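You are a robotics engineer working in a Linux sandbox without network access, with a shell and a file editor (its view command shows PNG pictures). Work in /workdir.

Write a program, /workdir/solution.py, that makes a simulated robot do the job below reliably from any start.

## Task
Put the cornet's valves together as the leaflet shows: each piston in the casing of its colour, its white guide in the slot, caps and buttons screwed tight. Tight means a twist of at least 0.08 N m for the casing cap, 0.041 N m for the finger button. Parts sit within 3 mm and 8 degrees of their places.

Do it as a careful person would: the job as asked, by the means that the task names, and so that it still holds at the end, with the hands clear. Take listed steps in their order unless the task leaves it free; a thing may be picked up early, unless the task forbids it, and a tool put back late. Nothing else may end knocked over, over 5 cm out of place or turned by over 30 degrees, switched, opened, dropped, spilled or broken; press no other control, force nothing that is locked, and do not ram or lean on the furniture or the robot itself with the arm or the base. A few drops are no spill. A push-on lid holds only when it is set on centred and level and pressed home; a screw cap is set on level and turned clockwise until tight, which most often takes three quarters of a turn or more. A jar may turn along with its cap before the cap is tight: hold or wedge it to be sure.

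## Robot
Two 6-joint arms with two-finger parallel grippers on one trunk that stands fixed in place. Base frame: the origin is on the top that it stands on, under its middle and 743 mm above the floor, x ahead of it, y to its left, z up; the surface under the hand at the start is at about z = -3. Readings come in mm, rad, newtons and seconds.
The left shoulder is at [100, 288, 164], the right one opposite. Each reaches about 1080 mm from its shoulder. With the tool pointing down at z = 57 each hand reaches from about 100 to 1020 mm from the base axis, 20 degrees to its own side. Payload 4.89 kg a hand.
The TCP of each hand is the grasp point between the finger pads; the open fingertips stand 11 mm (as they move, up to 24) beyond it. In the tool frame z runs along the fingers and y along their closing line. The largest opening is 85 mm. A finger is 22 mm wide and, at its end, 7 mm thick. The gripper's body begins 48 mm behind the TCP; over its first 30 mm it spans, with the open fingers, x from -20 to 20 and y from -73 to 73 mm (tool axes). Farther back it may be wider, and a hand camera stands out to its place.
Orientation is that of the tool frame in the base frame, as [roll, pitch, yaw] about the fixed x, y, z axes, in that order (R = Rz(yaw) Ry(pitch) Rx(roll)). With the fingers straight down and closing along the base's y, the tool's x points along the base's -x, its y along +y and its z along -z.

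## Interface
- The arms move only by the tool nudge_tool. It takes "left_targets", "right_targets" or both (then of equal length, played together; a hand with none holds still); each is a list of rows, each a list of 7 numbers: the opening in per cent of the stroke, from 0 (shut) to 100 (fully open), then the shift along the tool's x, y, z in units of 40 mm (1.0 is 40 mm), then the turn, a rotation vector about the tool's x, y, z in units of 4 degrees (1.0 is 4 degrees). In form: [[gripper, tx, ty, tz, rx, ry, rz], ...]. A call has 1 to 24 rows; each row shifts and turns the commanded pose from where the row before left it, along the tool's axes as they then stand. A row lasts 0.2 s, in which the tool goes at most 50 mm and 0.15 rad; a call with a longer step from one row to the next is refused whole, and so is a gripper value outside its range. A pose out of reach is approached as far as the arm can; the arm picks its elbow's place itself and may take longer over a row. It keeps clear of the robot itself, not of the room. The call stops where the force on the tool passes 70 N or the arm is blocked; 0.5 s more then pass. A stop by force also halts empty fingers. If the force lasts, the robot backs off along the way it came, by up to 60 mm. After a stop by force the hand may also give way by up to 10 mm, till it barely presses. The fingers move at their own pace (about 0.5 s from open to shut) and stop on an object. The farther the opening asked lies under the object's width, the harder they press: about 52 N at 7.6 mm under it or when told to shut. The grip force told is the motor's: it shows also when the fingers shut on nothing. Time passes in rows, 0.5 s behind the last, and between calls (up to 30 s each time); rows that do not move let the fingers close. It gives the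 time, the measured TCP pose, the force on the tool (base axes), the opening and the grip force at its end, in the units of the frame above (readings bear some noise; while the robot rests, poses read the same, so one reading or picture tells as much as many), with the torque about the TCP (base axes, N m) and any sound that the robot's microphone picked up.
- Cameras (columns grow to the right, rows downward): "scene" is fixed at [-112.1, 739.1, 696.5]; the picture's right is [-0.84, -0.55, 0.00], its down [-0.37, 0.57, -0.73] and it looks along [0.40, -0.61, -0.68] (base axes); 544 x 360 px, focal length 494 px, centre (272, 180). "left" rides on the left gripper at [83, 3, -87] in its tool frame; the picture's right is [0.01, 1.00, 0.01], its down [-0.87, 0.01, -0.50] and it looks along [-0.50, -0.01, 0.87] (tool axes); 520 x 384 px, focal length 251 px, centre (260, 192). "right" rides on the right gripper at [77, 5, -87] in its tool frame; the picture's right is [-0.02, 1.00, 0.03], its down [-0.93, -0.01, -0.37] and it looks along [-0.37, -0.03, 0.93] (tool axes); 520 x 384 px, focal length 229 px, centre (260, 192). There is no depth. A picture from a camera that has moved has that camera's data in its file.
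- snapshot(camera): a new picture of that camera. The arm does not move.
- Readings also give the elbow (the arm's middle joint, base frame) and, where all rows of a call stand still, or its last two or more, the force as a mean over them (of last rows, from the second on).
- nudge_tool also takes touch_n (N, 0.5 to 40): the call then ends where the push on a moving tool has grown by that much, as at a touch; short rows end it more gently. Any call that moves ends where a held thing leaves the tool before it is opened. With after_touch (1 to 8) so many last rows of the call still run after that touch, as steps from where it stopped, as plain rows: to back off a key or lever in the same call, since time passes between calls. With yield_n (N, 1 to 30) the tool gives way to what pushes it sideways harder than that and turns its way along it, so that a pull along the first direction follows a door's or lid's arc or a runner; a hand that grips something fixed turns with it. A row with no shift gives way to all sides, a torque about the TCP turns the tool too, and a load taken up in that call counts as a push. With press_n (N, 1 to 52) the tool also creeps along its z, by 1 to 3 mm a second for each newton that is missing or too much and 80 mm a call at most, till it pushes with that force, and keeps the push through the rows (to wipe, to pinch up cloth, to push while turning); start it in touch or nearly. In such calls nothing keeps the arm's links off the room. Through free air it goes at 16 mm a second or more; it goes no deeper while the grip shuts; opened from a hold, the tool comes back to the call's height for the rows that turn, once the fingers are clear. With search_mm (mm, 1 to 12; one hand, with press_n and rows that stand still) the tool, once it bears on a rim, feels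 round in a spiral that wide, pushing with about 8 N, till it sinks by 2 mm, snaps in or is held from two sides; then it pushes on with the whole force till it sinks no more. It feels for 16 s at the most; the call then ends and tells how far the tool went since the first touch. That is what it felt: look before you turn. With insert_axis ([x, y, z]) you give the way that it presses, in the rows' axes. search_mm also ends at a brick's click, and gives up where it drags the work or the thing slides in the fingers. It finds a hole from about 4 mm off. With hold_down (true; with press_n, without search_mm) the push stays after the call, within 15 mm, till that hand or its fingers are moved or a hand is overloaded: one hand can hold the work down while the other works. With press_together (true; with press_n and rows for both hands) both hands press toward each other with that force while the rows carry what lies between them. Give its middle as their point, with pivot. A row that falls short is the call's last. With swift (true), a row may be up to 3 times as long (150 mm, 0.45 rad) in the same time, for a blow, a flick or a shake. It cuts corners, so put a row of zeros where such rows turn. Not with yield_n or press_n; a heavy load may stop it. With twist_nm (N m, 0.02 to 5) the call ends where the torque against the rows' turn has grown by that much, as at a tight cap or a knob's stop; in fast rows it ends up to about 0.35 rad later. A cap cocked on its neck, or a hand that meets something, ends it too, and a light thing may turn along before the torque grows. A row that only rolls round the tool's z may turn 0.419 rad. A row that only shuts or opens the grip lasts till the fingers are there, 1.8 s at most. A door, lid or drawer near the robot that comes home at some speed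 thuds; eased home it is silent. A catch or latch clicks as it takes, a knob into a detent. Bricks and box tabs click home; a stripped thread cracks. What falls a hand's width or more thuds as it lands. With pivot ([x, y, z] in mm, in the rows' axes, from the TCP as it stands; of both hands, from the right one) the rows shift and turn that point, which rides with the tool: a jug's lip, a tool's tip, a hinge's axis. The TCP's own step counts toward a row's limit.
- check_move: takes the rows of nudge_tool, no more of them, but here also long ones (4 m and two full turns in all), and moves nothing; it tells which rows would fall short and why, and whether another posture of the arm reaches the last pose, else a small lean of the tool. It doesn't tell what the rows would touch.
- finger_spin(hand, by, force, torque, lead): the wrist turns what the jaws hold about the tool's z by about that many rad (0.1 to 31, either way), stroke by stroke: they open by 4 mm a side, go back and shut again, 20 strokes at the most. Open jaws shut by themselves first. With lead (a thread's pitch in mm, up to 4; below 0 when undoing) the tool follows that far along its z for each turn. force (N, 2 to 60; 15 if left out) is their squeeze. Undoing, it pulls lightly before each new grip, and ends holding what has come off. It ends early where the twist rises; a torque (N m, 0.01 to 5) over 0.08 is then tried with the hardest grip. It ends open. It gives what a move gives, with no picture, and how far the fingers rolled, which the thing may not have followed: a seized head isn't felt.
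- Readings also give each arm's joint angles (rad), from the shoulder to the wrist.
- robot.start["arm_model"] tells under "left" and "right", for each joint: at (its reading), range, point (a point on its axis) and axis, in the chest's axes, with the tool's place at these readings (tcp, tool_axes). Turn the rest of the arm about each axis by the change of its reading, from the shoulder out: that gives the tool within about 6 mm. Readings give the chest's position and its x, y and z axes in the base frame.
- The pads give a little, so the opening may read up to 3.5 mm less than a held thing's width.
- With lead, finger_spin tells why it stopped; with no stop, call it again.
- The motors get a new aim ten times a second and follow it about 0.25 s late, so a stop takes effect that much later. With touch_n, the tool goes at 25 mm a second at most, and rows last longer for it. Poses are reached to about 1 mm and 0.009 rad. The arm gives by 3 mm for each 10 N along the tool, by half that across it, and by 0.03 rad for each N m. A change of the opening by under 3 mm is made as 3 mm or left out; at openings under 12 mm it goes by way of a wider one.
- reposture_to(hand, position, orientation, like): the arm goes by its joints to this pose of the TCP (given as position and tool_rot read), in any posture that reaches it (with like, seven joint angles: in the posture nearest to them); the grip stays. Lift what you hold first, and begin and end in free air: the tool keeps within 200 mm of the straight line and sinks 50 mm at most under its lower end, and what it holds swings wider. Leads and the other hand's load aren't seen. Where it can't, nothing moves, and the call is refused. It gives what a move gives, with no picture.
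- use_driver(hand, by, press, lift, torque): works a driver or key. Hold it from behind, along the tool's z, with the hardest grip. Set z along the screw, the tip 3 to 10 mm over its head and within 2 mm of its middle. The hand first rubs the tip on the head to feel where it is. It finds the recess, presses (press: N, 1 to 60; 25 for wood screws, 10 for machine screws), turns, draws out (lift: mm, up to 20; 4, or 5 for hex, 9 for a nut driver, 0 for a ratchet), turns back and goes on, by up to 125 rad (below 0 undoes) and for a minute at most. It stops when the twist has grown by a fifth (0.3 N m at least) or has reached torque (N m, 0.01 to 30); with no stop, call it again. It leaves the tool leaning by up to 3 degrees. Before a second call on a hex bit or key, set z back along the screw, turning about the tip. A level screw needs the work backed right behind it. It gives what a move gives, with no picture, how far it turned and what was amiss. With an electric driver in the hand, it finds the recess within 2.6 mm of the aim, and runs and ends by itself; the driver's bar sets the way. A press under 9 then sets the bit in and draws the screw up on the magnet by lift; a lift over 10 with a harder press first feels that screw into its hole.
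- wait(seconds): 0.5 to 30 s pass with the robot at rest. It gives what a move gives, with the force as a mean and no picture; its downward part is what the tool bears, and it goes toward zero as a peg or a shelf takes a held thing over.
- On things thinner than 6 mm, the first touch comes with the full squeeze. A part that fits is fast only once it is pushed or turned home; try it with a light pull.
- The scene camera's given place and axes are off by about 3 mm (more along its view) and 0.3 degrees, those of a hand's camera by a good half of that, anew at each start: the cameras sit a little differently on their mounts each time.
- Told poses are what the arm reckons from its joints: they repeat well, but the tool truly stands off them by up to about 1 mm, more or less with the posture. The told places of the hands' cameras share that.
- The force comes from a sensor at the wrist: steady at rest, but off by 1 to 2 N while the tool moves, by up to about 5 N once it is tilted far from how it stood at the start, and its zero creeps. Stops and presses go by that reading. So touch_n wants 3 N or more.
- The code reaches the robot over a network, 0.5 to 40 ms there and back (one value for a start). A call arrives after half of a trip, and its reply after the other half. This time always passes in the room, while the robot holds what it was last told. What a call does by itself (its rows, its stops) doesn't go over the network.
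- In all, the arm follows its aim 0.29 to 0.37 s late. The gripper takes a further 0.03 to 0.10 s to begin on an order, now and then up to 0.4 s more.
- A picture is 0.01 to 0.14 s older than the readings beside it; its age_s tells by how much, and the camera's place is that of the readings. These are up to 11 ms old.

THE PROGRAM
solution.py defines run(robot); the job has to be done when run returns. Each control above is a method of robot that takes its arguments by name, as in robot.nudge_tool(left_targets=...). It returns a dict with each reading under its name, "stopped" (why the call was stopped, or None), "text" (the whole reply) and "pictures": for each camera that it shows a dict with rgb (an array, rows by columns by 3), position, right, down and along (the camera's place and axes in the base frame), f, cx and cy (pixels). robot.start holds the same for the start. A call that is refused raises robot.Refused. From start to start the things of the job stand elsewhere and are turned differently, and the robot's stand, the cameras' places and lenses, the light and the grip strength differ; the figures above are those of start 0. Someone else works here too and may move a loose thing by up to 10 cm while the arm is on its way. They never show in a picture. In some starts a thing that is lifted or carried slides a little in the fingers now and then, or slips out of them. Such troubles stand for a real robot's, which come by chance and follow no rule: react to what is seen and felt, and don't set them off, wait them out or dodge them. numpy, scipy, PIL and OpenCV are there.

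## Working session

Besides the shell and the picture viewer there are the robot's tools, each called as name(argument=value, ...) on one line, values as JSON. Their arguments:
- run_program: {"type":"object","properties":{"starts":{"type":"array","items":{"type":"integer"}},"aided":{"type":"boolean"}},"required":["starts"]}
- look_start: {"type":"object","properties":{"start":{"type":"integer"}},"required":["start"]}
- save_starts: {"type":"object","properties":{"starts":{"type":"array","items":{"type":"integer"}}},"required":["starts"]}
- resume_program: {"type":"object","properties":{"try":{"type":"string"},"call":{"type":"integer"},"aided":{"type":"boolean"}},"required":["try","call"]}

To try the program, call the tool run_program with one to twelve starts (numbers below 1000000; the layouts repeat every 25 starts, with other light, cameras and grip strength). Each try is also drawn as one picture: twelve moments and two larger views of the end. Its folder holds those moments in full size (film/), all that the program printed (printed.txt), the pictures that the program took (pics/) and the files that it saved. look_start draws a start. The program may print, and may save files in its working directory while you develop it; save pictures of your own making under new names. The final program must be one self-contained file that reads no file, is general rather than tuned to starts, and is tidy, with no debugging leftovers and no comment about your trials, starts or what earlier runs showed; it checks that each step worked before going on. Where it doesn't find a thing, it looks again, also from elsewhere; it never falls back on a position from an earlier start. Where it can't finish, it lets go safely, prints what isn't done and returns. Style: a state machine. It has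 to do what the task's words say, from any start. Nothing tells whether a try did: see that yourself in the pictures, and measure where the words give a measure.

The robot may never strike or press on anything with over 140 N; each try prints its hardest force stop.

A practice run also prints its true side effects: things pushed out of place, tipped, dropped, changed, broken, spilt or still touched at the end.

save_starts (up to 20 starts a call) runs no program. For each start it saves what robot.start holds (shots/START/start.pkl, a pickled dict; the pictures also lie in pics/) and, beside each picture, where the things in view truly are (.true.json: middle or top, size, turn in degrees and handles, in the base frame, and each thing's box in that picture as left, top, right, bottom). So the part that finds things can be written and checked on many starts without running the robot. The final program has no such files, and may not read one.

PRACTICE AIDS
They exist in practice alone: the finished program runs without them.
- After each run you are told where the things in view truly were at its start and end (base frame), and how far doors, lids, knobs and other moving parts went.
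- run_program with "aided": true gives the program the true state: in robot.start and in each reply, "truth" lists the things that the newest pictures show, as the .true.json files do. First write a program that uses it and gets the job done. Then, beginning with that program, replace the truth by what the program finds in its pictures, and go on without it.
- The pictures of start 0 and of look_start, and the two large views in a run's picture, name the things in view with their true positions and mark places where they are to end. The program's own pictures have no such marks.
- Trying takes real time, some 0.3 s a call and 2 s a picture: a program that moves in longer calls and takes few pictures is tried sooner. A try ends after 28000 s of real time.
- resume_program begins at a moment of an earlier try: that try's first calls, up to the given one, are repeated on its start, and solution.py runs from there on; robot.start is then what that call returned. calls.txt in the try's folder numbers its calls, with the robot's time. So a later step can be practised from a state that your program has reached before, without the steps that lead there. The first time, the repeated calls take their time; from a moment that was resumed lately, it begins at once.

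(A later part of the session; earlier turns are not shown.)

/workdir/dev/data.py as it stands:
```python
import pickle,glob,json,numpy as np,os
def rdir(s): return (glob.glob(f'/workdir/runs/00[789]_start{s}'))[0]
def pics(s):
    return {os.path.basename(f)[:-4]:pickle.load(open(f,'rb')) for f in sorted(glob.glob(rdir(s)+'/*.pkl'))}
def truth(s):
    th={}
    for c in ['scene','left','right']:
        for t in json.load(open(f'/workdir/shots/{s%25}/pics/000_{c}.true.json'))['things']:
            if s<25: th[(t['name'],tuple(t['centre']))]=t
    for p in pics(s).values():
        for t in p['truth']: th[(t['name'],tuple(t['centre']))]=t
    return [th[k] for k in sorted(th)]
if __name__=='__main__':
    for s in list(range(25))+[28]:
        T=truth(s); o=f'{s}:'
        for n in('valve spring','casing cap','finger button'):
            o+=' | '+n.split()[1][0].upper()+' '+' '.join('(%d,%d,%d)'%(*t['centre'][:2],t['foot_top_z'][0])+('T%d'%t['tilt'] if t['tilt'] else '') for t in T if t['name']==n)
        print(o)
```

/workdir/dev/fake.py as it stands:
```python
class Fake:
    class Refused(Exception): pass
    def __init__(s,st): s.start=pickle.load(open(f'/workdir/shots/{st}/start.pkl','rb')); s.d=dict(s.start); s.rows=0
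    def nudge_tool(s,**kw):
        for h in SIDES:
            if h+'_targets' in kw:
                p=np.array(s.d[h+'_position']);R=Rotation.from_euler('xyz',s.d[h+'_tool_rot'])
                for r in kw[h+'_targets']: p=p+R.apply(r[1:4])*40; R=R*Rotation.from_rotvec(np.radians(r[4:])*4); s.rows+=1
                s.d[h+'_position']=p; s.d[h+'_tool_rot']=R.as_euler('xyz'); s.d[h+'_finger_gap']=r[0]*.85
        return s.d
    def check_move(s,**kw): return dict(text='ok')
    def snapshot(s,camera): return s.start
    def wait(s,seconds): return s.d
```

```bash
cd /workdir && cat dev/src/m_*.py dev/src/n_*.py
```

```text
# ---------------------------------------------------------------------------------- moving the arms

class Setback(Exception):
    """A step did not work out; the state machine goes on from what it then sees and feels."""


SQUEEZE = 4.5                # how far under a part's width the fingers are told to close
TRAVEL_MARGIN = 12.0
OVER_LOOSE_PARTS = 58.0
SELF_MARGIN = 28.0
SHOULDER_ROOM = 90.0
SHOULDER_TUCKED_IN = 0.25   # from this swing on, the shoulder is turned away from the work
TRAVEL_WEIGHTS = np.array([1.0, 1.0, 0.8, 0.5, 0.5, 0.15])


def parked(swing):
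    """Joint angles with the arm drawn back and the hand high over the table."""
    return np.array([swing, -0.3, 1.15, 0.85, math.pi / 2, 0.0])


class Arm:
    """One arm with its gripper and camera. It keeps track of the commanded pose, which rows are relative to."""

    def __init__(self, robot, readings, bench, name):
        self.robot, self.readings, self.bench, self.name, self.side = robot, readings, bench, name, SIDES[name]
        self.aim, self.opening = self.pose, min(self.gap, FULL_OPENING)
        self.other = None
        self.held = None        # the part in the fingers, in the tool frame
        self.mount_error = np.zeros(6)
        self.cornet = None      # where this arm's own camera sees it

    def read(self, what):
        return np.array(self.readings[f"{self.name}_{what}"], float)

    @property
    def pose(self):
        return Pose(self.read("position"), Rotation.from_euler("xyz", self.read("tool_rot")).as_matrix())

    @property
    def gap(self):
        return float(self.read("finger_gap"))

    @property
    def joints(self):
        return joint_angles(self.side, self.aim)

    def links(self):
        return arm_shape(self.side, self.joints)[1]

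    def look(self):
        self.readings.update(self.robot.wait(seconds=0.8))
        picture = self.robot.snapshot(camera=self.name)["pictures"][self.name]
        arms = [Cone(a - r * unit(b - a), b + r * unit(b - a), r + 8) for arm in (self, self.other) for a, b, r in arm.links()[:3]]
        return View(picture, self.pose, min(self.gap, FULL_OPENING), self.mount_error, arms)

    # Plain moves

    def follow(self, path, opening=None, **limits):
        """Plays the poses, with one opening or one for each. Gives why it stopped early, or None."""
        openings = np.broadcast_to(self.opening if opening is None else opening, len(path))
        for first in range(0, len(path), 24):
            rows = []
            for i in range(first, min(first + 24, len(path))):
                spin = Rotation.from_matrix(self.aim.R.T @ path.R[i]).as_rotvec()
                rows.append(np.r_[100 * openings[i] / FULL_OPENING, self.aim.into(path.p[i]) / 40, np.degrees(spin) / 4].tolist())
                self.aim, self.opening = path[i], float(openings[i])
            try:
                reply = self.robot.nudge_tool(**{f"{self.name}_targets": rows}, **limits)
            except self.robot.Refused as refusal:
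                self.aim = self.pose
                raise Setback(f"a move was refused: {refusal}")
            self.readings.update(reply)
            if reply["stopped"] or norm(self.pose.p - self.aim.p) > 6 or np.abs(self.pose.R - self.aim.R).max() > 0.06:
                self.aim = self.pose
                return reply["stopped"] or "the arm fell short"
        return None

    def move(self, goal, step=20.0, opening=None, **limits):
        return self.follow(line_between(self.aim, goal, step), opening, **limits)

    def grip(self, opening):
        self.follow(Pose.stack([self.aim] * 3), opening)

    def go(self, path):
        """Follows a path through free air."""
        stopped = self.follow(path, self.opening)
        if stopped:
            raise Setback(f"the {self.name} arm was stopped on its way: {stopped}")
        self.check_hold()

    def feel(self, goal, push=5.0, step=5.0):
        """Moves toward the goal till the push grows by that many newtons. Tells whether it touched something."""
        stopped = self.move(goal, step, touch_n=push)
        self.check_hold()
        if stopped and "asked" not in stopped:
            raise Setback(f"the {self.name} arm was stopped: {stopped}")
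        return bool(stopped)

    def close_on(self, part):
        """Shuts the fingers. Tells whether something as wide as the part is between them."""
        self.grip(max(part.width - SQUEEZE, 0))
        return self.grips(part)

    def grips(self, part):
        return abs(self.gap - part.width) < 2.2

    def check_hold(self):
        if self.held and not self.grips(self.held):
            raise Setback(f"the {self.held.kind.name} has left the fingers")

    def let_go(self, opening):
        self.held = None
        self.grip(opening)

    # Room to move

    def hand(self, opening, held=None):
        return np.concatenate([hand_spheres(opening)] + ([held.spheres()] if held else []))

    def body(self, joints, hand):
        """Centres and radii of spheres round the hand, the wrist and the long links."""
        tool, links = arm_shape(self.side, joints)
        wrist = np.concatenate([beads(*link, 4) for link in links[5:]], -2)
        rest = np.concatenate([beads(*link, count) for link, count in zip(links[2:5], (9, 3, 9))], -2)
        return (tool.out(hand[:, :3]), hand[:, 3]), (wrist[..., :3], wrist[..., 3]), (rest[..., :3], rest[..., 3])

    def least_swing(self, solids):
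        """How far outward the arm may swing before its shoulder, which then comes forward, gets near something."""
        swings = np.arange(SHOULDER_TUCKED_IN, -2.0, -0.02)
        shoulder = beads(*arm_shape(self.side, np.outer(swings, np.eye(6)[0]))[1][1], 4)[..., :3]
        free = (distance_to(solids, shoulder, SHOULDER_ROOM).min(-1) >= SHOULDER_ROOM) & bool(self.bench.cornet)
        return swings[max(np.cumprod(free).sum() - 1, 0)]

    def can_stand(self, joints, hand):
        """Which of these postures keep the joints in range and the arm off the robot and the bench."""
        fine = ((joints > JOINT_LOW) & (joints < JOINT_HIGH)).all(-1)
        solids = self.bench.solids()
        fine &= joints[:, 0] > min(self.least_swing(solids), self.joints[0] - 0.002)
        if fine.any():
            groups, links = self.body(joints[fine], hand), arm_shape(self.side, joints[fine])[1]
            pairs = [(group, MAST) for group in groups] + list(itertools.product(groups[:2], links[:3]))
            spare = [(distance_to_segment(centres, start[..., None, :], end[..., None, :]) - radii - radius).min(-1) - SELF_MARGIN
                     for (centres, radii), (start, end, radius) in pairs]
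            spare += [(distance_to(solids, centres, 80.0) - radii).min(-1) - 18 for centres, radii in groups[1:]]
            fine[fine] = np.min(spare, 0) > 0
        return fine

    def passes(self, joints, hand, links):
        """Which of these postures keep clear of these links of the other arm."""
        gaps = [(distance_to_segment(centres, start, end) - radii - radius).min(-1)
                for centres, radii in self.body(joints, hand) for start, end, radius in links]
        return np.min(gaps, 0) > 32

    @staticmethod
    def clearance(poses, hand, solids):
        return (distance_to(solids, poses.out(hand[:, :3]), 60.0) - hand[:, 3]).min(-1)

    def sweep(self, start, end):
        """Joint angles from start to end, about a row apart."""
        count = 1
        while True:
            joints = np.linspace(start, end, count + 1)
            poses = arm_shape(self.side, joints)[0]
            turns = Rotation.from_matrix(np.swapaxes(poses.R[:-1], 1, 2) @ poses.R[1:]).magnitude()
            excess = max(norm(np.diff(poses.p, axis=0)).max() / 36, turns.max() / 0.13)
            if excess <= 1:
                return joints
            count = math.ceil(count * excess)

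    def route(self, goal):
        """A free way to these joint angles through a small roadmap whose edges are checked when needed, or None."""
        hand, solids = self.hand(min(self.gap, FULL_OPENING), self.held), self.bench.solids()
        ends = arm_shape(self.side, np.array([self.joints, goal]))[0]
        rng = np.random.default_rng(0)
        stops = [ends] + [ends.shifted(rise * UP) for rise in (30, 70, 130, 200, 280, 360)] + [ends.backed(50), ends.backed(120)]
        stops.append(Pose(rng.uniform((180, -400, 240), (600, 400, 480), (30, 3)), tool_axes(rng.uniform(-120, 120, 30))))
        stops = Pose.stack(stops)
        nodes, margins = joint_angles(self.side, stops), self.clearance(stops, hand, solids)
        usable = self.can_stand(nodes, hand) & (margins > TRAVEL_MARGIN)
        usable[usable] = self.passes(nodes[usable], hand, self.other.links())
        cramped, usable[:2] = not usable[0], True
        nodes, margins = nodes[usable], np.minimum(margins[usable] - 1.5, TRAVEL_MARGIN)
        costs, checked = norm((nodes[:, None] - nodes) * TRAVEL_WEIGHTS) + 0.05, set()

        def is_free(a, b):
            joints = np.linspace(nodes[a], nodes[b], 3 * len(self.sweep(nodes[a], nodes[b])))[1:]
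            under_way = joints[norm((joints - nodes[0]) * TRAVEL_WEIGHTS) > 0.06 * cramped]
            return (self.clearance(arm_shape(self.side, joints)[0], hand, solids).min() > min(margins[a], margins[b])
                    and self.can_stand(under_way, hand).all() and self.passes(under_way, hand, self.other.links()).all())

        for _ in range(150):
            before, chain = dijkstra(costs, indices=1, return_predecessors=True)[1], [0]
            while chain[-1] != 1:
                if before[chain[-1]] < 0:
                    return None
                chain.append(before[chain[-1]])
            for a, b in zip(chain, chain[1:]):
                if (a, b) not in checked and not is_free(a, b):
                    costs[a, b] = costs[b, a] = 0
                    break
                checked.add((a, b))
            else:
                return arm_shape(self.side, np.concatenate([self.sweep(nodes[a], nodes[b])[1:] for a, b in zip(chain, chain[1:])]))[0]
        return None

    def robot_agrees(self, path):
        """Asks the robot whether it reaches the path, thinned to one call."""
        rows, last = [], self.aim
        for i in np.unique(np.linspace(0, len(path) - 1, 24).round().astype(int)):
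            spin = np.degrees(Rotation.from_matrix(last.R.T @ path.R[i]).as_rotvec())
            rows.append(np.r_[100 * self.opening / FULL_OPENING, last.into(path.p[i]) / 40, spin / 4].tolist())
            last = path[i]
        try:
            return "fall short" not in self.robot.check_move(**{f"{self.name}_targets": rows})["text"]
        except self.robot.Refused:
            return False

    def back_off(self):
        """Draws the hand upward or backward till it and what it holds are in free air."""
        solids, hand = self.bench.solids(), self.hand(min(self.gap, FULL_OPENING), self.held)
        paths = [line_between(self.aim, self.aim.shifted(140 * way), 7) for way in (UP, -self.aim.R[:, 2])]
        path = max(paths, key=lambda path: round(min(self.clearance(path, hand_spheres(self.opening), solids).min(), 1)))
        self.follow(path[:1 + np.argmax(np.minimum(self.clearance(path, hand, solids), TRAVEL_MARGIN + 3))])

    def park(self, suits=lambda links: True):
        """Lifts the arm out of the way, to a posture whose links suit. Tells whether there was one."""
        for swing in (0.3, 0.1, -0.1, -0.3, 0.7, -0.7, 1.1, 1.5, 2.0, 2.6):
            joints = parked(swing)
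            if not suits(arm_shape(self.side, joints)[1]) or not self.can_stand(joints[None], self.hand(self.opening))[0]:
                continue
            if np.abs(joints - self.joints).max() < 0.02:
                return True
            path = self.route(joints)
            if path is not None and self.robot_agrees(path):
                self.go(path)
                return True
        return False

    def travel(self, goal, then=None):
        """Goes to the goal, from where the poses 'then' have to be in reach too. Tells whether there was a way."""
        onward = Pose.stack([goal] if then is None else [goal, then])
        joints, hand = joint_angles(self.side, onward), self.hand(min(self.gap, FULL_OPENING), self.held)
        if not self.can_stand(joints, hand).all():
            return False
        if self.other.aim.p[2] < 500 or not self.passes(joints, hand, self.other.links()).all():
            if not self.other.park(lambda links: self.passes(joints, hand, links).all()):
                return False
        path = self.route(joints[0])
        if path is None or not self.robot_agrees(Pose.stack([path, onward])):
            return False
        self.go(path)
        return True

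    # Looking closely

    def viewpoints(self, target, radius, pitches, without):
        """Poses from which the camera sees a ball round the target, the way to the camera at each, and how good the view is."""
        yaw, pitch, depth = np.array(list(itertools.product(range(0, 360, 15), pitches, (45, 70, 105, 150, 210)))).T
        poses = Pose.putting(np.c_[38 - 0.25 * depth, 0 * depth, depth], target, tool_axes(yaw, pitch))
        hand, solids = self.hand(FULL_OPENING), self.bench.solids()
        poses = poses[self.clearance(poses, hand, solids) > TRAVEL_MARGIN + 3]
        poses = poses[poses.out(hand[:, :3])[..., 2].min(-1) > self.bench.level + OVER_LOOSE_PARTS]
        poses = poses[self.can_stand(joint_angles(self.side, poses), hand)]
        sights = poses.out(CAMERA_PLACE) - target
        rim = target + radius * np.r_[heading(np.arange(0, 360, 60)), [UP]]
        rays = rim[:, None] + unit(sights[:, None] + target - rim)[:, :, None] * np.arange(8, 170, 8)[:, None]
        hidden = distance_to(self.bench.solids(without), rays, 10.0) < 1
        for start, end, thickness in arm_shape(self.side, joint_angles(self.side, poses))[1][:3]:
            hidden |= distance_to_segment(rays, start[:, None, None], end[:, None, None]) < thickness + 5
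        return poses, unit(sights), (1.02 - hidden.any(-1).mean(-1)) ** 3 / norm(sights)

    def look_around(self, target, radius, count, pitches=(-20, 0, 20, 40), without=None, side=None):
        """Takes close pictures of a place from different sides, or from as near as it can to one side."""
        poses, sights, worth = self.viewpoints(target, radius, pitches, without)
        if side is not None:
            worth *= np.exp(-(angle_between(sights, side) / 30) ** 2)
        views = []
        for _ in range(count + 8):
            if len(views) == count or not worth.any():
                break
            best = np.argmax(worth)
            if self.travel(poses[best]):
                if self.opening < FULL_OPENING:
                    self.grip(FULL_OPENING)
                views.append(self.look())
                worth *= np.minimum(angle_between(sights, sights[best]) / 55, 1)
            worth[angle_between(sights, sights[best]) < 8] = 0
        return views


# --------------------------------------------------------------- planning how to take and put a part

ALL_ROUND = np.arange(0, 360, 15)
OVER_THE_VALVES = 50.0


@dataclass(frozen=True)
class Visit:
    """A pose at which the fingers close or open, and the free pose from which a straight move leads to it."""
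    pose: Pose
    hover: Pose
    opening: float


@functools.cache
def holds(kind, size):
    """Ways for a part to sit between the pads, in the tool frame; the square and central ones come first."""
    low, high, radius = kind.sections[-1]
    tip, usual, ranked = fingertip(2 * radius * size), kind.bite * size / 2, []
    for lean, ahead, back in itertools.product(range(-170, 181, 10), (0, -2, 2, -4, 4, -7, 7, -9, 9), (usual, 6.5, 2.8, 1.6)):
        axis, pinch = turn(EY, lean) @ -UP, np.array([ahead, 0, tip - back])
        hold = Part(kind, size, pinch - (kind.height - kind.bite) / 2 * size * axis, axis)
        line = hold.at(np.arange(low, high, 0.25)[:, None])
        if np.count_nonzero((np.abs(line[:, 0]) < PAD_HALF_WIDTH) & (line[:, 2] < tip)) / 4 >= 6:
            ranked.append((abs(lean) + 3 * abs(ahead) + 3 * abs(back - usual), hold))
    return [hold for _, hold in sorted(ranked, key=lambda entry: entry[0])]


def placings(hold, centre, axis, ways):
    """Tool poses that give a held part this centre and axis and turn its guide, or else the closing line, these ways."""
    mark = EY if hold.guide is None else hold.guide
    return Pose.putting(hold.centre, centre, axes_round(axis, ways) @ axes_round(hold.axis, mark).T)


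def working_hand(width, opening):
    """The room that the hand needs to close on a part; all but the pads get a margin."""
    spheres = np.concatenate([*finger_pieces(width), hand_spheres(opening)])
    return spheres + np.outer(spheres[:, 3] > 0, (0, 0, 0, 2))


def visits(arm, poses, hold, solids, rise, spares=(14, 8)):
    """Those of the poses at which the hand has room to close or open round the part, the handiest first."""
    poses = poses[poses.R[:, 2, 2] < -0.45]
    for opening in (max(hold.width + spare, 13) for spare in spares):
        hand = working_hand(hold.width, opening)
        gaps = distance_to(solids, poses.out(hand[:, :3]), 55.0) - hand[:, 3]
        free = gaps.min(-1) > 1
        joints = joint_angles(arm.side, poses[free])
        if np.isnan(joints).any(-1).all():
            continue
        effort = np.log(1 + np.exp(-gaps[free] / 4).sum(-1)) + 0.5 * norm((joints - parked(0.6)) * TRAVEL_WEIGHTS)
        order = np.argsort(effort)
        for pose in poses[free][order][arm.can_stand(joints[order], hand)]:
            overhangs = [solid for solid in solids if solid.bounds[0, 2] > pose.out(hold.top)[2]]
            for way in (UP, -pose.R[:, 2]):
                path = line_between(pose, pose.shifted(rise * way), 6)
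                if (abs(way @ pose.R[:, 1]) < 0.1 and arm.clearance(path, hand, solids).min() > 1
                        and arm.clearance(path, hold.spheres(), overhangs).min() > 1
                        and arm.can_stand(joint_angles(arm.side, path[-1:]), hand)[0]):
                    yield Visit(pose, path[-1], opening)
                    break
                if hold.kind is PISTON:     # it comes out of a hole
                    break
        poses = poses[~free]


def fittings(arm, hold, valve, solids):
    """Visits that put a held part on its seat in the valve. A spring is only led into the bore."""
    kind, cornet = hold.kind, arm.cornet
    if kind.twist and hold.tilt < 172:
        return
    spins = np.array([180] if kind is PISTON else [0, 180] if kind.twist else ALL_ROUND)
    for foot in (-20, -13, -7) if kind is SPRING else (kind.seat,):
        poses = placings(hold, valve.at(cornet, foot + kind.height / 2), UP, heading(cornet.yaw + spins))
        for visit in visits(arm, poses, hold, solids, (OVER_THE_VALVES - foot) * hold.size, (6,)):
            if norm((visit.hover.p - visit.pose.p)[:2]) < 0.1:
                yield visit


def free_spots(arm, without=None):
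    """Empty places on the table where this arm can work from straight above."""
    bench = arm.bench
    spots = grid(np.arange(140, 520, 20), np.arange(-440, 441, 20), bench.level).reshape(-1, 3)
    spots = spots[arm.can_stand(joint_angles(arm.side, Pose.putting(30 * UP, spots, tool_axes(0))), hand_spheres(FULL_OPENING))]
    room = distance_to(bench.solids(without)[1:], spots + 10 * UP, 70.0)
    worth = room - np.abs(norm((spots - arm_base(arm.side))[:, :2]) - 480) / 10
    chosen = []
    for spot in spots[np.argsort(-np.where(room > 35, worth, -np.inf))][:np.count_nonzero(room > 35)]:
        if len(chosen) < 3 and all(norm(spot - other) > 90 for other in chosen):
            chosen.append(spot)
    return chosen


STANCES = ((0, 0), (0, 1.5), (0, 3), (0, 4.5), (90, 0), (90, 2.5), (100, 2.5), (100, 5), (180, 0), (180, 3))   # the best first


def restings(arm, hold, stance, spots, solids):
    """Visits that set a held part down on one of the spots: with that tilt, and that high over the table."""
    tilt, drop = stance
    closings, hand = heading(ALL_ROUND), working_hand(hold.width, hold.width + 8)
    axes = turn(closings, -tilt * np.sign(hold.axis[0] or 1)) @ UP
    for spot in spots:
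        centres = spot + np.outer(resting_height(hold.kind, axes) * hold.size + drop, UP)
        poses = placings(replace(hold, guide=None), centres, axes, closings)
        if arm.clearance(poses[0], hand, solids[:1]) < 1:
            return
        if 0 < tilt < 180:      # it has to lie so that the hand can then come at it from its top
            later = Pose.putting(25 * UP, spot + 25 * UP, tool_axes(bearing(axes), -55))
            poses = poses[arm.can_stand(joint_angles(arm.side, later), hand) & (arm.clearance(later, hand, solids) > 8)]
        yield from visits(arm, poses, hold, solids, 45)


def grasps(arms, part, valve, most=None):
    """Arms and visits that take a part: first so that it can be fitted at once, then so that it can be stood up."""
    solids = arms[0].bench.solids(part)
    closings = turn(part.axis, ALL_ROUND) @ unit(np.cross(part.axis, UP) + 1e-6 * EY)
    takes = []
    for hold, arm in itertools.product(holds(part.kind, part.size)[:most], arms):
        poses = placings(hold, part.centre, part.axis, closings)
        for number, visit in enumerate(visits(arm, poses, hold, solids, max(45, 0.9 * part.kind.height * part.axis[2]))):
            if number == 0:
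                takes.append((arm, hold, visit))
            if any(fittings(arm, part.seen_from(visit.pose), valve, solids)):
                yield arm, visit
            elif part.guide is None:
                break
    spots = {arm: free_spots(arm, part) for arm in arms}
    for stance, (arm, hold, visit) in itertools.product(STANCES, takes):
        if any(restings(arm, hold, stance, spots[arm], solids)):
            yield arm, visit
```

```bash
cd /workdir && cat dev/src/p_*.py dev/src/z_*.py
```

```text
# --------------------------------------------------------------------------- fitting a part by feel

def rings_of(*radii):
    """Sideways offsets to try: none at first, then ever wider."""
    counts = [max(6, round(2 * math.pi * radius / 1.3)) for radius in radii]
    return np.concatenate([np.zeros((1, 3))] + [r * heading(np.arange(n) * 360 / n) for r, n in zip(radii, counts)])


class Fitting:
    """An arm that works on one valve with the part that it holds. Heights are those of the part's foot over the rim."""

    def __init__(self, arm, valve, visit):
        self.arm, self.valve, self.visit, self.hold = arm, valve, visit, arm.held
        self.kind, self.size = self.hold.kind, self.hold.size
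        self.way = visit.pose.R @ (EY if self.hold.guide is None else self.hold.guide)
        self.offset, self.spin = np.zeros(3), 0.0

    def pose(self, height):
        centre = self.valve.at(self.arm.cornet, height + self.kind.height / 2) + axes_round(UP, self.visit.pose.R[:, 0]) @ self.offset
        return placings(self.hold, centre, UP, turn(UP, self.spin) @ self.way)

    def height(self, pose=None):
        foot = self.hold.carried_by(pose or self.arm.pose).at(0)
        return (foot - self.valve.at(self.arm.cornet, 0))[2] / self.size

    def sinks(self, start, end, push=4.0):
        """Lowers the part gently. Tells whether it got to the end; if not, it is lifted to the start again."""
        self.arm.feel(self.pose(start), 12)
        self.arm.feel(self.pose(end - 1.5), push, 1.0)
        if self.height() < end + 2:
            return True
        self.arm.move(self.pose(max(start, self.height() + 2)))
        return False

    def finds_way(self, start, end, offsets, confirmed=lambda: True):
        """Tries the offsets till the part sinks from start to end."""
        for self.offset in self.offset + offsets:
            if self.sinks(start, end):
                if confirmed():
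                    return True
                self.arm.move(self.pose(start))
        return False

    def finds_slot(self):
        """Turns a piston a little each way till its guide sinks into the slot."""
        for self.spin in (0, 7, -7, 14, -14, 21, -21, 28, -28):
            if self.sinks(2 - GUIDE_HEIGHTS[0] + 2, PISTON.seat, 8):
                return True
        return False

    def is_on_stem(self):
        """A button that is on the stem cannot be moved sideways."""
        here = self.arm.aim
        held_back = self.arm.feel(here.shifted(5 * here.R[:, 1]), 3, 0.7)
        self.arm.move(here)
        return held_back

    def insert(self):
        kind, entry = self.kind, self.kind.entry
        if kind is BUTTON:
            entered = self.finds_way(entry + 3, kind.seat, rings_of(1.2, 2.4, 3.6), self.is_on_stem)
        else:
            entered = self.finds_way(entry + 3, entry - 5.5, rings_of(1.2, 2.4, 3.6))
        if not entered:
            raise Setback(f"the {kind.name} does not go onto the {self.valve.colour} valve")
        if kind is SPRING:
            self.arm.feel(self.pose(self.height(self.visit.pose)), 8)
        elif kind is PISTON and not self.finds_slot():
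            raise Setback(f"the guide of the {self.valve.colour} piston does not go into its slot")
        elif kind is CAP and not self.finds_way(3, kind.seat, rings_of(0.9)):
            self.offset = np.zeros(3)       # it drops onto the neck when the fingers open
            self.arm.feel(self.pose(kind.seat), 4, 1.0)

    def stroke_range(self, opening):
        """How many degrees the fingers can turn each way between the other valves."""
        spins = np.arange(45)
        poses = placings(holds(self.kind, self.size)[0], self.valve.at(self.arm.cornet, self.kind.seat + self.kind.height / 2), UP,
                         turn(UP, np.r_[spins, -spins]) @ self.way)
        others = [solid for valve in self.arm.bench.valves if valve is not self.valve for part in valve.parts for solid in part.solids()]
        hand = working_hand(self.hold.width, opening)
        free = (self.arm.clearance(poses, hand, others) > 1.8) & (self.arm.clearance(poses, hand, self.arm.bench.fixed) > 1.2)
        free &= self.arm.can_stand(joint_angles(self.arm.side, poses), hand)
        return max(12, np.cumprod(free.reshape(2, -1).all(0)).sum())

    @property
    def twist(self):
        return self.arm.read("wrist_torque")[2]

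    def tighten(self):
        """Turns the part clockwise, stroke by stroke, till it is tight. Gives the twist that it then bears."""
        arm, kind, opening = self.arm, self.kind, self.hold.width + 5
        reach, height, turned = self.stroke_range(opening), self.height(), 0.0
        arm.held = None
        while turned < 1500:
            slack, start, self.spin = self.twist, arm.pose, -reach
            stiff = arm.move(self.pose(height), twist_nm=1.2 * kind.twist)
            turned += angle_between(start.R[:, 1], arm.pose.R[:, 1])
            self.spin = wrap(bearing(arm.pose.R[:, 1]) - bearing(self.way))
            while stiff and self.spin > -reach and self.twist - slack < 2 * kind.twist + 0.03:
                self.spin -= 1.5
                arm.follow(Pose.stack([self.pose(height)] * 3))
            if self.twist - slack >= 2 * kind.twist + 0.03:
                return self.twist - slack
            arm.grip(opening)
            self.hold, self.offset, self.spin, height = holds(kind, self.size)[0], np.zeros(3), reach, kind.seat
            arm.move(self.pose(height))
            if not arm.close_on(self.hold):
                raise Setback(f"the {kind.name} is no longer on the {self.valve.colour} valve")
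        raise Setback(f"the {kind.name} of the {self.valve.colour} valve does not get tight")


# -------------------------------------------------------------------------------- the state machine

# Where the left hand looks from at first: x, y, z, yaw, pitch. The right hand mirrors it.
SURVEY = ((300, 158, 290, -35, 35), (340, 10, 290, 15, 45), (340, 60, 320, -5, 15), (350, 80, 310, -170, 0),
          (130, 140, 305, -150, 0), (230, 50, 280, 0, 0), (200, 170, 280, 110, 0), (230, 270, 280, 60, 20),
          (330, 290, 305, 90, 20), (480, 235, 320, 110, 20))


class State(enum.Enum):
    SURVEY = enum.auto()
    SIGHT_VALVES = enum.auto()
    CHOOSE = enum.auto()
    SEARCH = enum.auto()
    EXAMINE = enum.auto()
    PICK = enum.auto()
    CARRY = enum.auto()
    SET_DOWN = enum.auto()
    INSERT = enum.auto()
    TIGHTEN = enum.auto()
    RELEASE = enum.auto()
    RECOVER = enum.auto()
    FINISH = enum.auto()
    END = enum.auto()


MOST_VISITS = {State.SURVEY: 4, State.SEARCH: 40, State.EXAMINE: 90, State.PICK: 50, State.RECOVER: 40}


class Job:
    """Each state is the method of its name, which gives the next state or raises a Setback."""

    def __init__(self, robot):
        self.bench, readings = Bench(), dict(robot.start)
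        self.arms = left, right = [Arm(robot, readings, self.bench, name) for name in SIDES]
        left.other, right.other = right, left
        self.visits = collections.Counter()
        self.overview = {arm: [] for arm in self.arms}
        self.spots = grid(*(np.arange(low, high, 3) for low, high in zip(*BENCH_AREA)))
        self.hope = np.ones(self.spots.shape[:2])       # how likely it is that a part lies unnoticed on each spot
        self.arm = right
        self.kind = self.part = self.valve = self.fitting = None

    def run(self):
        state = State.SURVEY
        while state is not State.END:
            self.visits[state] += 1
            if self.visits[state] > MOST_VISITS.get(state, math.inf):
                state = State.FINISH
            try:
                state = getattr(self, state.name.lower())()
            except Setback as setback:
                print(f"Setback: {setback}.")
                state = State.RECOVER

    # Getting to know the bench

    def survey(self):
        bench, again = self.bench, self.visits[State.SURVEY] - 1
        for arm in reversed(self.arms):
            for x, y, z, yaw, pitch in SURVEY:
                place = np.array([x + 15.0 * again, y * arm.side, z + 25 * again])
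                if arm.travel(Pose(place, tool_axes((yaw - 12 * again) * arm.side, pitch))):
                    self.overview[arm].append(arm.look())
        views = sum(self.overview.values(), [])
        leaflet = find_leaflet(views, bench.level)
        for arm in self.arms:
            leaflet = leaflet and calibrate_camera(self.overview[arm], leaflet)
        bench.leaflet = leaflet
        if not leaflet or not find_boards(views, bench):
            raise Setback("the leaflet, the cornet and the racks were not all found")
        bench.fixed = bench.fixed_things()
        return State.SIGHT_VALVES

    def sight_valves(self):
        bench, views = self.bench, []
        bench.parts = [Part(PISTON, bench.size, bench.rack.at((x, 0, RACK_FLOOR + PISTON.height / 2))) for x in RACK_PLACES]
        for arm in self.arms:
            own = arm.look_around(bench.cornet.at((RIM_HEIGHT + 2) * UP), 10, 5, (-15, 0, 15, 30))
            arm.cornet, match = fit_rims(own, bench.cornet) if len(own) > 2 else (None, 0)
            if match < 0.28:
                raise Setback(f"the {arm.name} hand's camera does not make out the casings")
            views += own
        size = np.mean([arm.cornet.size for arm in self.arms])
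        for arm in self.arms:
            arm.cornet = Fixture(arm.cornet.at(RIM_HEIGHT * UP) - size * RIM_HEIGHT * UP, arm.cornet.yaw, size)
        bench.settle(Fixture(np.mean([arm.cornet.origin for arm in self.arms], 0), self.arm.cornet.yaw, size))
        colours = name_colours([tint_of(views, bench.cornet.at((0, y, RIM_HEIGHT - 20)), 11.7 * size) for y in CASING_PLACES])
        bench.valves = sorted(map(Valve, CASING_PLACES, colours), key=lambda valve: -abs(valve.place))
        self.spots[..., 2] = bench.floor(self.spots)
        self.take_stock(sum(self.overview.values(), []), 0.2, 60)
        return State.CHOOSE

    def take_stock(self, views, sharp_enough=1.8, most=10):
        """Replaces the guesses at small parts wherever these views show the table well."""
        sharpness = sum(view.sample(view.clear_of(self.bench.uprights()), self.spots + 8 * UP)
                        * np.minimum(220 / norm(self.spots - view.camera.p), 1) ** 2 for view in views)
        self.hope *= np.exp(-np.minimum(sharpness, 3))
        shown = sharpness > sharp_enough
        kept = [part for part in self.bench.parts
                if part.kind is PISTON or not shown.flat[np.argmin(norm((self.spots - part.centre)[..., :2]))]]
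        self.bench.parts = kept + [guess for guess in spot_parts(views, self.bench, self.spots, shown, most)
                                   if not any(guess.overlaps(part) for part in kept)]

    def suspect(self, place):
        """Something that was here has gone, most likely not far."""
        self.hope += 2 / (1 + (norm((self.spots - place)[..., :2]) / 110) ** 4)

    # Finding the next part

    def choose(self):
        self.fitting = None
        self.valve = min(self.bench.valves, key=lambda valve: len(valve.parts))
        if not self.valve.lacks:
            return State.FINISH
        self.kind = self.valve.lacks[0]

        def promise(part):
            if part.kind is self.kind:
                return part.strength
            return part.strength / 2 if not part.examined and part.strength < 20 and self.kind is not PISTON else 0

        self.part = max(self.bench.parts, key=promise, default=None)
        if not self.part or promise(self.part) < 4:
            return State.SEARCH
        arms = self.arms_near(self.part.centre)
        self.arm, _ = next(grasps(arms, self.part, self.valve, 12), (arms[0], None))
        return State.EXAMINE

    def arms_near(self, place):
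        return sorted(self.arms, key=lambda arm: -arm.side * place[1])

    def close_views(self, arm, place, radius, without=None):
        views = arm.look_around(place, radius, 4, without=without)
        return views if len(views) > 2 else views + arm.other.look_around(place, radius, 4 - len(views), without=without)

    def search(self):
        spot = self.spots.reshape(-1, 3)[np.argmax(blur(self.hope, 12) * self.hope ** 0.3)]
        views = self.close_views(self.arms_near(spot)[0], spot + 10 * UP, 25)
        self.hope[norm(self.spots - spot) < 45] *= 0.3
        if len(views) > 1:
            self.take_stock(views)
        return State.CHOOSE

    def examine(self):
        bench, guess = self.bench, self.part
        views = self.close_views(self.arm, guess.at(62) if guess.kind is PISTON else guess.centre, 10, guess)
        bench.parts.remove(guess)
        if len(views) < 2:
            return State.CHOOSE
        self.take_stock(views)
        part = refine(views, guess, (2, 2, 1), 0) if guess.kind is PISTON else recognise(views, bench, guess.centre)
        part = replace(part.straightened(), examined=True)
        bench.parts = [other for other in bench.parts if not other.overlaps(guess) and not other.overlaps(part)]
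        if part.strength < CONVINCING:
            if guess.strength > 2 * CONVINCING:
                self.suspect(guess.centre)
            return State.CHOOSE
        bench.parts.append(part)
        if part.kind is PISTON:
            bench.parts[-1] = part = self.read_piston(part, views)
            self.valve = next(valve for valve in bench.valves if valve.colour == part.colour)
        self.part = part
        return State.PICK if part.kind is self.kind is self.valve.lacks[0] else State.CHOOSE

    def read_piston(self, piston, views):
        """The piston with its colour and the way of its guide, for which the camera goes round it as far as needed."""
        for _ in range(5):
            ways, contrast, facing = guide_profile(views, piston)
            best = np.argmax(contrast)
            if contrast[best] > 0.6 and facing[best] > 0.93:
                break
            side = ways[best if contrast[best] > 0.45 and facing[best] <= 0.93 else np.argmin(facing)]
            views = views + self.arm.look_around(piston.at(62), 10, 1, (-40, -20, 0, 20, 40), piston, side + 0.7 * UP)
        if contrast[best] < 0.4:
            raise Setback("the piston's guide was not seen")
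        colour, = name_colours([tint_of(views, piston.at(52), 8.3 * piston.size, piston.axis)])
        return replace(piston, colour=colour, guide=ways[best])

    # Handling it

    def pick(self):
        part = self.part
        for arm, visit in itertools.islice(grasps([self.arm, self.arm.other], part, self.valve), 40):
            if arm.travel(visit.hover, visit.pose):
                break
        else:
            self.bench.parts[self.bench.parts.index(part)] = replace(part, strength=CONVINCING + 0.1)
            raise Setback(f"no hand gets at the {part.kind.name}")
        self.arm = arm
        arm.grip(visit.opening)
        blocked = arm.feel(visit.pose, 4, 3.0) and norm(arm.pose.p - visit.pose.p) > 3
        if blocked or not arm.close_on(part):
            arm.let_go(visit.opening)
            arm.move(visit.hover)
            raise Setback(f"the {part.kind.name} is not where it was seen")
        self.bench.parts.remove(part)
        arm.held = part.seen_from(arm.pose).between_pads()
        arm.go(line_between(arm.aim, visit.hover, 6))
        return State.CARRY

    def carry(self):
        arm = self.arm
        for visit in itertools.islice(fittings(arm, arm.held, self.valve, self.bench.solids()), 8):
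            if arm.travel(visit.hover, visit.pose):
                arm.held = seen_in_hand(arm.look(), arm.held)
                self.fitting = Fitting(arm, self.valve, visit)
                return State.INSERT
        return State.SET_DOWN

    def set_down(self):
        arm, solids, spots = self.arm, self.bench.solids(), free_spots(self.arm)
        for stance in STANCES:
            for visit in itertools.islice(restings(arm, arm.held, stance, spots, solids), 6):
                if arm.travel(visit.hover, visit.pose):
                    arm.feel(visit.pose, 3, 2.0)
                    self.bench.parts.append(arm.held.carried_by(arm.pose))
                    arm.let_go(visit.opening)
                    arm.go(line_between(arm.aim, visit.hover, 6))
                    return State.CHOOSE
        raise Setback(f"there is no room to set the {arm.held.kind.name} down")

    def insert(self):
        self.fitting.insert()
        return State.TIGHTEN if self.kind.twist else State.RELEASE

    def tighten(self):
        twist = self.fitting.tighten()
        print(f"The {self.valve.colour} valve's {self.kind.name} is tight at {twist:.2f} N m.")
        return State.RELEASE

    def release(self):
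        arm, kind = self.arm, self.kind
        arm.let_go(self.fitting.visit.opening)
        self.valve.parts.append(Part(kind, self.bench.size, self.valve.at(self.bench.cornet, kind.seat + kind.height / 2)))
        arm.back_off()
        return State.CHOOSE

    # When something went wrong, and the end

    def recover(self):
        if not self.bench.valves:
            return State.SURVEY
        arm = self.arm
        if arm.held and not arm.grips(arm.held):
            self.suspect(arm.pose.p)
            arm.held = None
        arm.back_off()
        return State.SET_DOWN if arm.held else State.CHOOSE

    def finish(self):
        for step in [self.recover, lambda: self.arm.held and self.set_down()] + [arm.park for arm in self.arms]:
            with contextlib.suppress(Setback):
                step()
        missing = [f"the {valve.colour} valve's {kind.name}" for valve in self.bench.valves for kind in valve.lacks]
        if not self.bench.valves:
            print("Not done: the cornet's valves were not found.")
        else:
            print(f"Not done: {', '.join(missing)}." if missing else "The valves are put together.")
        return State.END


def run(robot):
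    Job(robot).run()
```

```bash
cd /workdir && cat dev/lab.py dev/ed.py dev/t_plan.py dev/t_rec.py; ls dev; ls runs | tail -20
```

```text
import sys,glob,pickle,time,os
sys.path.insert(0,'/workdir/dev')
import data; sys.stdout.reconfigure(line_buffering=True)
for f in sorted(glob.glob('/workdir/dev/src/*.py')): exec(compile(open(f).read(),f,'exec'))
np.set_printoptions(suppress=True,linewidth=200,precision=2)
def old_views(s):
    err={h:np.zeros(6) for h in 'lr'}; out={}
    for n,p in data.pics(s).items():
        if n=='sc': continue
        side=1 if n[0]=='l' else -1; T=Pose(p['tcp'],p['R']); O=Pose(np.array([520,-290.*side,400]),tool_axes(0))
        arms=[Cone(a-r*unit(b-a),b+r*unit(b-a),r+8) for sd,t in((side,T),(-side,O)) for a,b,r in arm_shape(sd,joint_angles(sd,t))[1][:3]]
        out[n]=View(p,T,p['gap'],err[n[0]],arms)
    return out
def tile(ims,cols,name='/workdir/dev/m.png'):
    H=max(i.shape[0] for i in ims);W=max(i.shape[1] for i in ims)
    out=np.zeros((-(-len(ims)//cols)*H,cols*W,3),np.uint8)
    for k,i in enumerate(ims): out[k//cols*H:k//cols*H+i.shape[0],k%cols*W:k%cols*W+i.shape[1]]=i if i.ndim==3 else i[...,None]
    cv2.imwrite(name,out)
def pmap(f,xs):
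    import multiprocessing as mp
    cv2.setNumThreads(1)
    with mp.Pool(2) as P: return P.map(f,xs,1)
def undump(d,err): return View(d['pic'],Pose(*d['tool']),d['opening'],err,[Cone(*a) for a in d['arms']])
def views(s):
    fs=sorted(glob.glob(f'/workdir/runs/*_start{s}/survey.pkl'))
    if not fs: return old_views(s)
    err={h:np.zeros(6) for h in 'lr'}
    return {n:undump(d,err[n[0]]) for n,d in pickle.load(open(fs[-1],'rb')).items()}
def calibrated(s):
    V=views(s); (p,R),e=pickle.load(open('/workdir/dev/cal.pkl','rb'))[s]; b=Bench(); b.leaflet=Pose(p,R)
    for h in 'lr': V[h+'0'].mount_error[:]=e[h]
    return V,b
def undump2(d):
    v=undump(d,d['err']); v.truth=d.get('truth'); return v
def closeups(s):
    d=pickle.load(open(sorted(glob.glob(f'/workdir/runs/*_start{s}/close.pkl'))[-1],'rb')); b=Bench(); b.leaflet=Pose(*d['leaflet']); b.cornet,b.rack,b.tray=[Fixture(*f) for f in d['boards']]; b.level=b.cornet.origin[2]
    b.fixed=b.fixed_things(); return b,d
def true_bench(s):
    B=pickle.load(open('/workdir/dev/boards.pkl','rb')); C=pickle.load(open('/workdir/dev/cal.pkl','rb'))
    t=Bench(); t.cornet,t.rack,t.tray=[Fixture(*f) for f in B[s]]; t.leaflet=Pose(*C[s][0]); T=data.truth(s)
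    t.level=float([x for x in T if x['name']=='leaflet'][0]['foot_top_z'][0]); t.tray=replace(t.tray,yaw=t.cornet.yaw)
    for f in(t.cornet,t.rack,t.tray): f.origin[2]=t.level
    K={'spring':SPRING,'piston':PISTON,'cap':CAP,'button':BUTTON}
    for x in T:
        w=x['name'].split()
        if w[-1] in K and w[0] in('valve','casing','finger')+tuple(HUES):
            t.parts.append(Part(K[w[-1]],t.size,np.array(x['centre'],float),turn(heading(x['yaw']),x['tilt'])@UP,*((w[0],heading(x['yaw']-90)) if w[1]=='piston' else ())))
    t.fixed=t.fixed_things(); return t
def crop(v,c,r=26,n=120,pts=None,gain=True):
    uv=v.project(c); k=n/2/(r*v.focal/norm(v.camera.p-c)); up=unit(v.project(c+UP)-uv); M=k*np.array([[-up[1],up[0]],[-up[0],-up[1]]]); M=np.c_[M,n/2-M@uv]
    im=cv2.warpAffine(v.rgb[...,::-1],M,(n,n),flags=cv2.INTER_CUBIC)
    if gain: im=(255*(im/255.)**min(1,np.log(.42)/np.log(np.median(im)/255+.01))).astype(np.uint8)
    if pts is not None:
        for p in v.project(pts)@M[:,:2].T+M[:,2]:
            x,y=np.rint(p).astype(int)
            if 0<=x<n and 0<=y<n: im[y,x]=(255,0,255)
    return im
def survey(s): return [undump2(x) for x in pickle.load(open(sorted(glob.glob(f'/workdir/runs/*_start{s}/survey.pkl'))[-1],'rb')).values()]
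SET=[2,3,5,9,12,14,21,22,24]
def rec_bench(s):
    t=true_bench(s)
    if s not in SET: return t
    f=f'/workdir/dev/rec{s}.pkl'; b,d=closeups(s)
    if not os.path.exists(f):
        c,m=fit_rims([undump2(x) for x in d['casings']['left']],b.cornet); b.cornet=c; b.level=c.origin[2]; b.rack.origin[2]=b.tray.origin[2]=b.level; b.fixed=b.fixed_things()
        P=[recognise([undump2(x) for x in vs],b,np.array(x['centre'],float)) for x,vs in d['parts'] if 'piston' not in x['name']]
        pickle.dump(((c.origin,c.yaw,c.size),[(ORDER.index(p.kind),p.centre,p.axis,p.strength) for p in P]),open(f,'wb'))
    c,P=pickle.load(open(f,'rb')); b.cornet=Fixture(*c); b.level=c[0][2]; b.rack.origin[2]=b.tray.origin[2]=b.level; b.fixed=b.fixed_things()
    b.parts=[Part(ORDER[k],b.size,c,a if abs(a[2])<.99 else np.sign(a[2])*UP) for k,c,a,st in P if st>5]+[p for p in t.parts if p.kind is PISTON]
    b.parts=[replace(p,axis=unit(p.axis*[1,1,0])) if abs(p.axis[2])<.15 else p for p in b.parts]
    return b
def upart(d): return d and Part(ORDER[d[0]],*d[1:])
def ubench(d):
    b=Bench(); b.level=d['level']; b.leaflet=Pose(*d['leaflet']); b.cornet,b.rack,b.tray=[Fixture(*f) for f in d['fix']]; b.parts=list(map(upart,d['parts'])); b.valves=[Valve(y,c,list(map(upart,P))) for y,c,P in d['valves']]; b.fixed=b.fixed_things(); return b
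def hand(f):
    d=pickle.load(open(f,'rb')); return undump2(d['view']),upart(d['hold'])
def vset(f):
    d=pickle.load(open(f,'rb')); return [undump2(v) for v in d['views']],d['place'],ubench(d['job'])
def sub(f,a,b):
    import glob
    f=glob.glob('/workdir/dev/src/'+f+'*')[0] if '/' not in f else f
    s=open(f).read(); assert s.count(a)==1,(f,a,s.count(a)); open(f,'w').write(s.replace(a,b))
exec(open('dev/lab.py').read()); exec(open('dev/fake.py').read())
def one(s):
    b=rec_bench(s); r=Fake(0); rd=dict(r.start); L,R=[Arm(r,rd,b,n) for n in SIDES]; L.other,R.other=R,L; L.cornet=R.cornet=b.cornet
    for a in (L,R): a.aim=arm_shape(a.side,parked(.3))[0]
    b.valves=[Valve(y,c) for y,c in zip(CASING_PLACES,HUES)]; o='%d:'%s
    for kind in ORDER:
        for i,p in enumerate([p for p in b.parts if p.kind is kind]):
            v=[v for v in b.valves if v.colour==p.colour][0] if kind is PISTON else b.valves[i]; t0=time.time()
            g=next(grasps((L,R) if p.centre[1]>0 else (R,L),p,v),None)
            if g is None: o+=' %s!!NONE%s'%(kind.name[0],p.centre)
            else:
                a,vi=g; h=p.seen_from(vi.pose); so=b.solids(p); d=any(fittings(a,h,v,so))
                o+=' %s%s%s'%(kind.name[0],a.name[0].upper(),'' if h.tilt>179 and d and p.tilt<1 and norm(h.centre-holds(kind,b.size)[0].centre)<.1 else '[T%d lean%d pitch%d pinch%s%s]'%(p.tilt,180.5-h.tilt,angle_between(vi.pose.R[:,2],-UP)+.5,(h.at(kind.height-kind.bite/2)-fingertip(h.width)*UP)[::2].round(),'' if d else ' stage%s'%(next(st for st in STANCES if any(restings(a,h,st,free_spots(a,p),so))),)))
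            if time.time()-t0>3: o+='(%ds)'%(time.time()-t0)
            b.parts.remove(p); v.parts.append(Part(kind,b.size,v.at(b.cornet,kind.seat+kind.height/2)))
    print(o)
pmap(one,[int(x) for x in sys.argv[1:]] or list(range(25)))
exec(open('dev/lab.py').read())
def nm(p): return p.kind.name[0]+'%d'%p.tilt
def sets(s):
    if isinstance(s,int):
        b=rec_bench(s); _,d=closeups(s)
        for t,vs in d['parts']: yield [undump2(x) for x in vs],t,b,d['truth']
    else:
        for f in sorted(glob.glob(s+'/views*.pkl'))[:16]:
            V,c,b=vset(f); T=[t for t in (V[0].truth if V else []) if norm(c-t['centre'])<12]
            if T: yield V,T[0],b,[t for v in V for t in v.truth]
def one(s):
  out=[]; rng=np.random.default_rng(0)
  for vs,t,b,TT in sets(s):
    n=t['name'].split()[1]
    if n=='piston' or not any(x['centre']==t['centre'] for x in vs[-1].truth): continue
    c=np.array(t['centre']); t0=time.time(); x=c+rng.uniform(-4,4,3); S=[q for q in b.fixed if q.distance(c)<80]
    F=sorted([refine(vs,best_guess(vs,b,x,k,a,10),(1.5,1.5,2),7,S) for k in SMALL_KINDS for a in resting_axes(k)],key=lambda p:-p.strength); p=F[0]
    alt=[f for f in F if f.kind is not p.kind or (angle_between(f.axis,p.axis)>20 and p.kind is not SPRING)][0]
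    ok=p.kind.name==n and abs(p.tilt-t['tilt'])<8 and norm(p.centre-c)<2.2
    out.append((1,ok,n[0]+str(t['tilt']),nm(p),p.strength,nm(alt),alt.strength,p.centre-c,time.time()-t0,[crop(v,c,pts=p.spheres()[:,:3]) for v in (vs*2)[:4]]))
    if len(sys.argv)>1:
        C=c+45*heading(np.arange(0,360,20.)); C=[x for x in C if min(norm((x-u['centre'])[:2]) for u in TT)>35 and distance_to(b.uprights(),x)>12]
        if C:
          x=max(C,key=lambda x:sum(v.sample(v.edges(8),x)[3] for v in vs)); p=recognise(vs,b,x)
          out.append((0,0,'-',nm(p),p.strength,'',0,0,0,[crop(v,p.centre,pts=p.spheres()[:,:3]) for v in (vs*2)[:4]]))
  return out
O=sum(pmap(one,SET+glob.glob('runs/029_*')),[]); P=[o for o in O if o[0]]; N=sorted([o for o in O if not o[0]],key=lambda o:-o[4])
for k in 'scb':
    X=sorted([o for o in P if o[2][0]==k],key=lambda o:(o[1],o[4]-o[6])); print(k,len(X),np.mean([o[7] for o in X if o[1]],0),np.std([o[7] for o in X if o[1]],0),'min %d'%min(o[4] for o in X),' '.join('%s%s:%d/%s:%d'%('' if o[1] else '!!'+o[2]+'>',*o[3:7]) for o in X[:9]))
print('neg',' '.join('%s:%d'%o[3:5] for o in N[:15]),'time',np.mean([o[8] for o in P]))
tile(sum([o[9] for o in [o for o in P if not o[1]][:9]+N[:9]],[]) or [np.zeros((9,9))],12)
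aid.py
ba.py
boards.pkl
cal.pkl
data.py
e1.py
e10.py
e11.py
e12.py
e13.py
e14.py
e2.py
e3.py
e4.py
e5.py
e6.py
e7.py
e8.py
e9.py
ed.py
fake.py
geo.py
kin.py
lab.py
layouts.txt
m.png
mk.sh
mos.py
overlay.py
rec12.pkl
rec14.pkl
rec2.pkl
rec21.pkl
rec22.pkl
rec24.pkl
rec3.pkl
rec5.pkl
rec9.pkl
src
t.py
t2.py
t_ba.py
t_boards.py
t_det.py
t_plan.py
t_rec.py
tab.py
tab2.py
v.py
xlib.py
023_start7
024_start3
024_start5
025_start3
026_start3
027_start3
028_start12
028_start14
028_start2
028_start21
028_start22
028_start24
028_start3
028_start9
029_start1
029_start18
029_start20
029_start8
030_start8
031_start8
```

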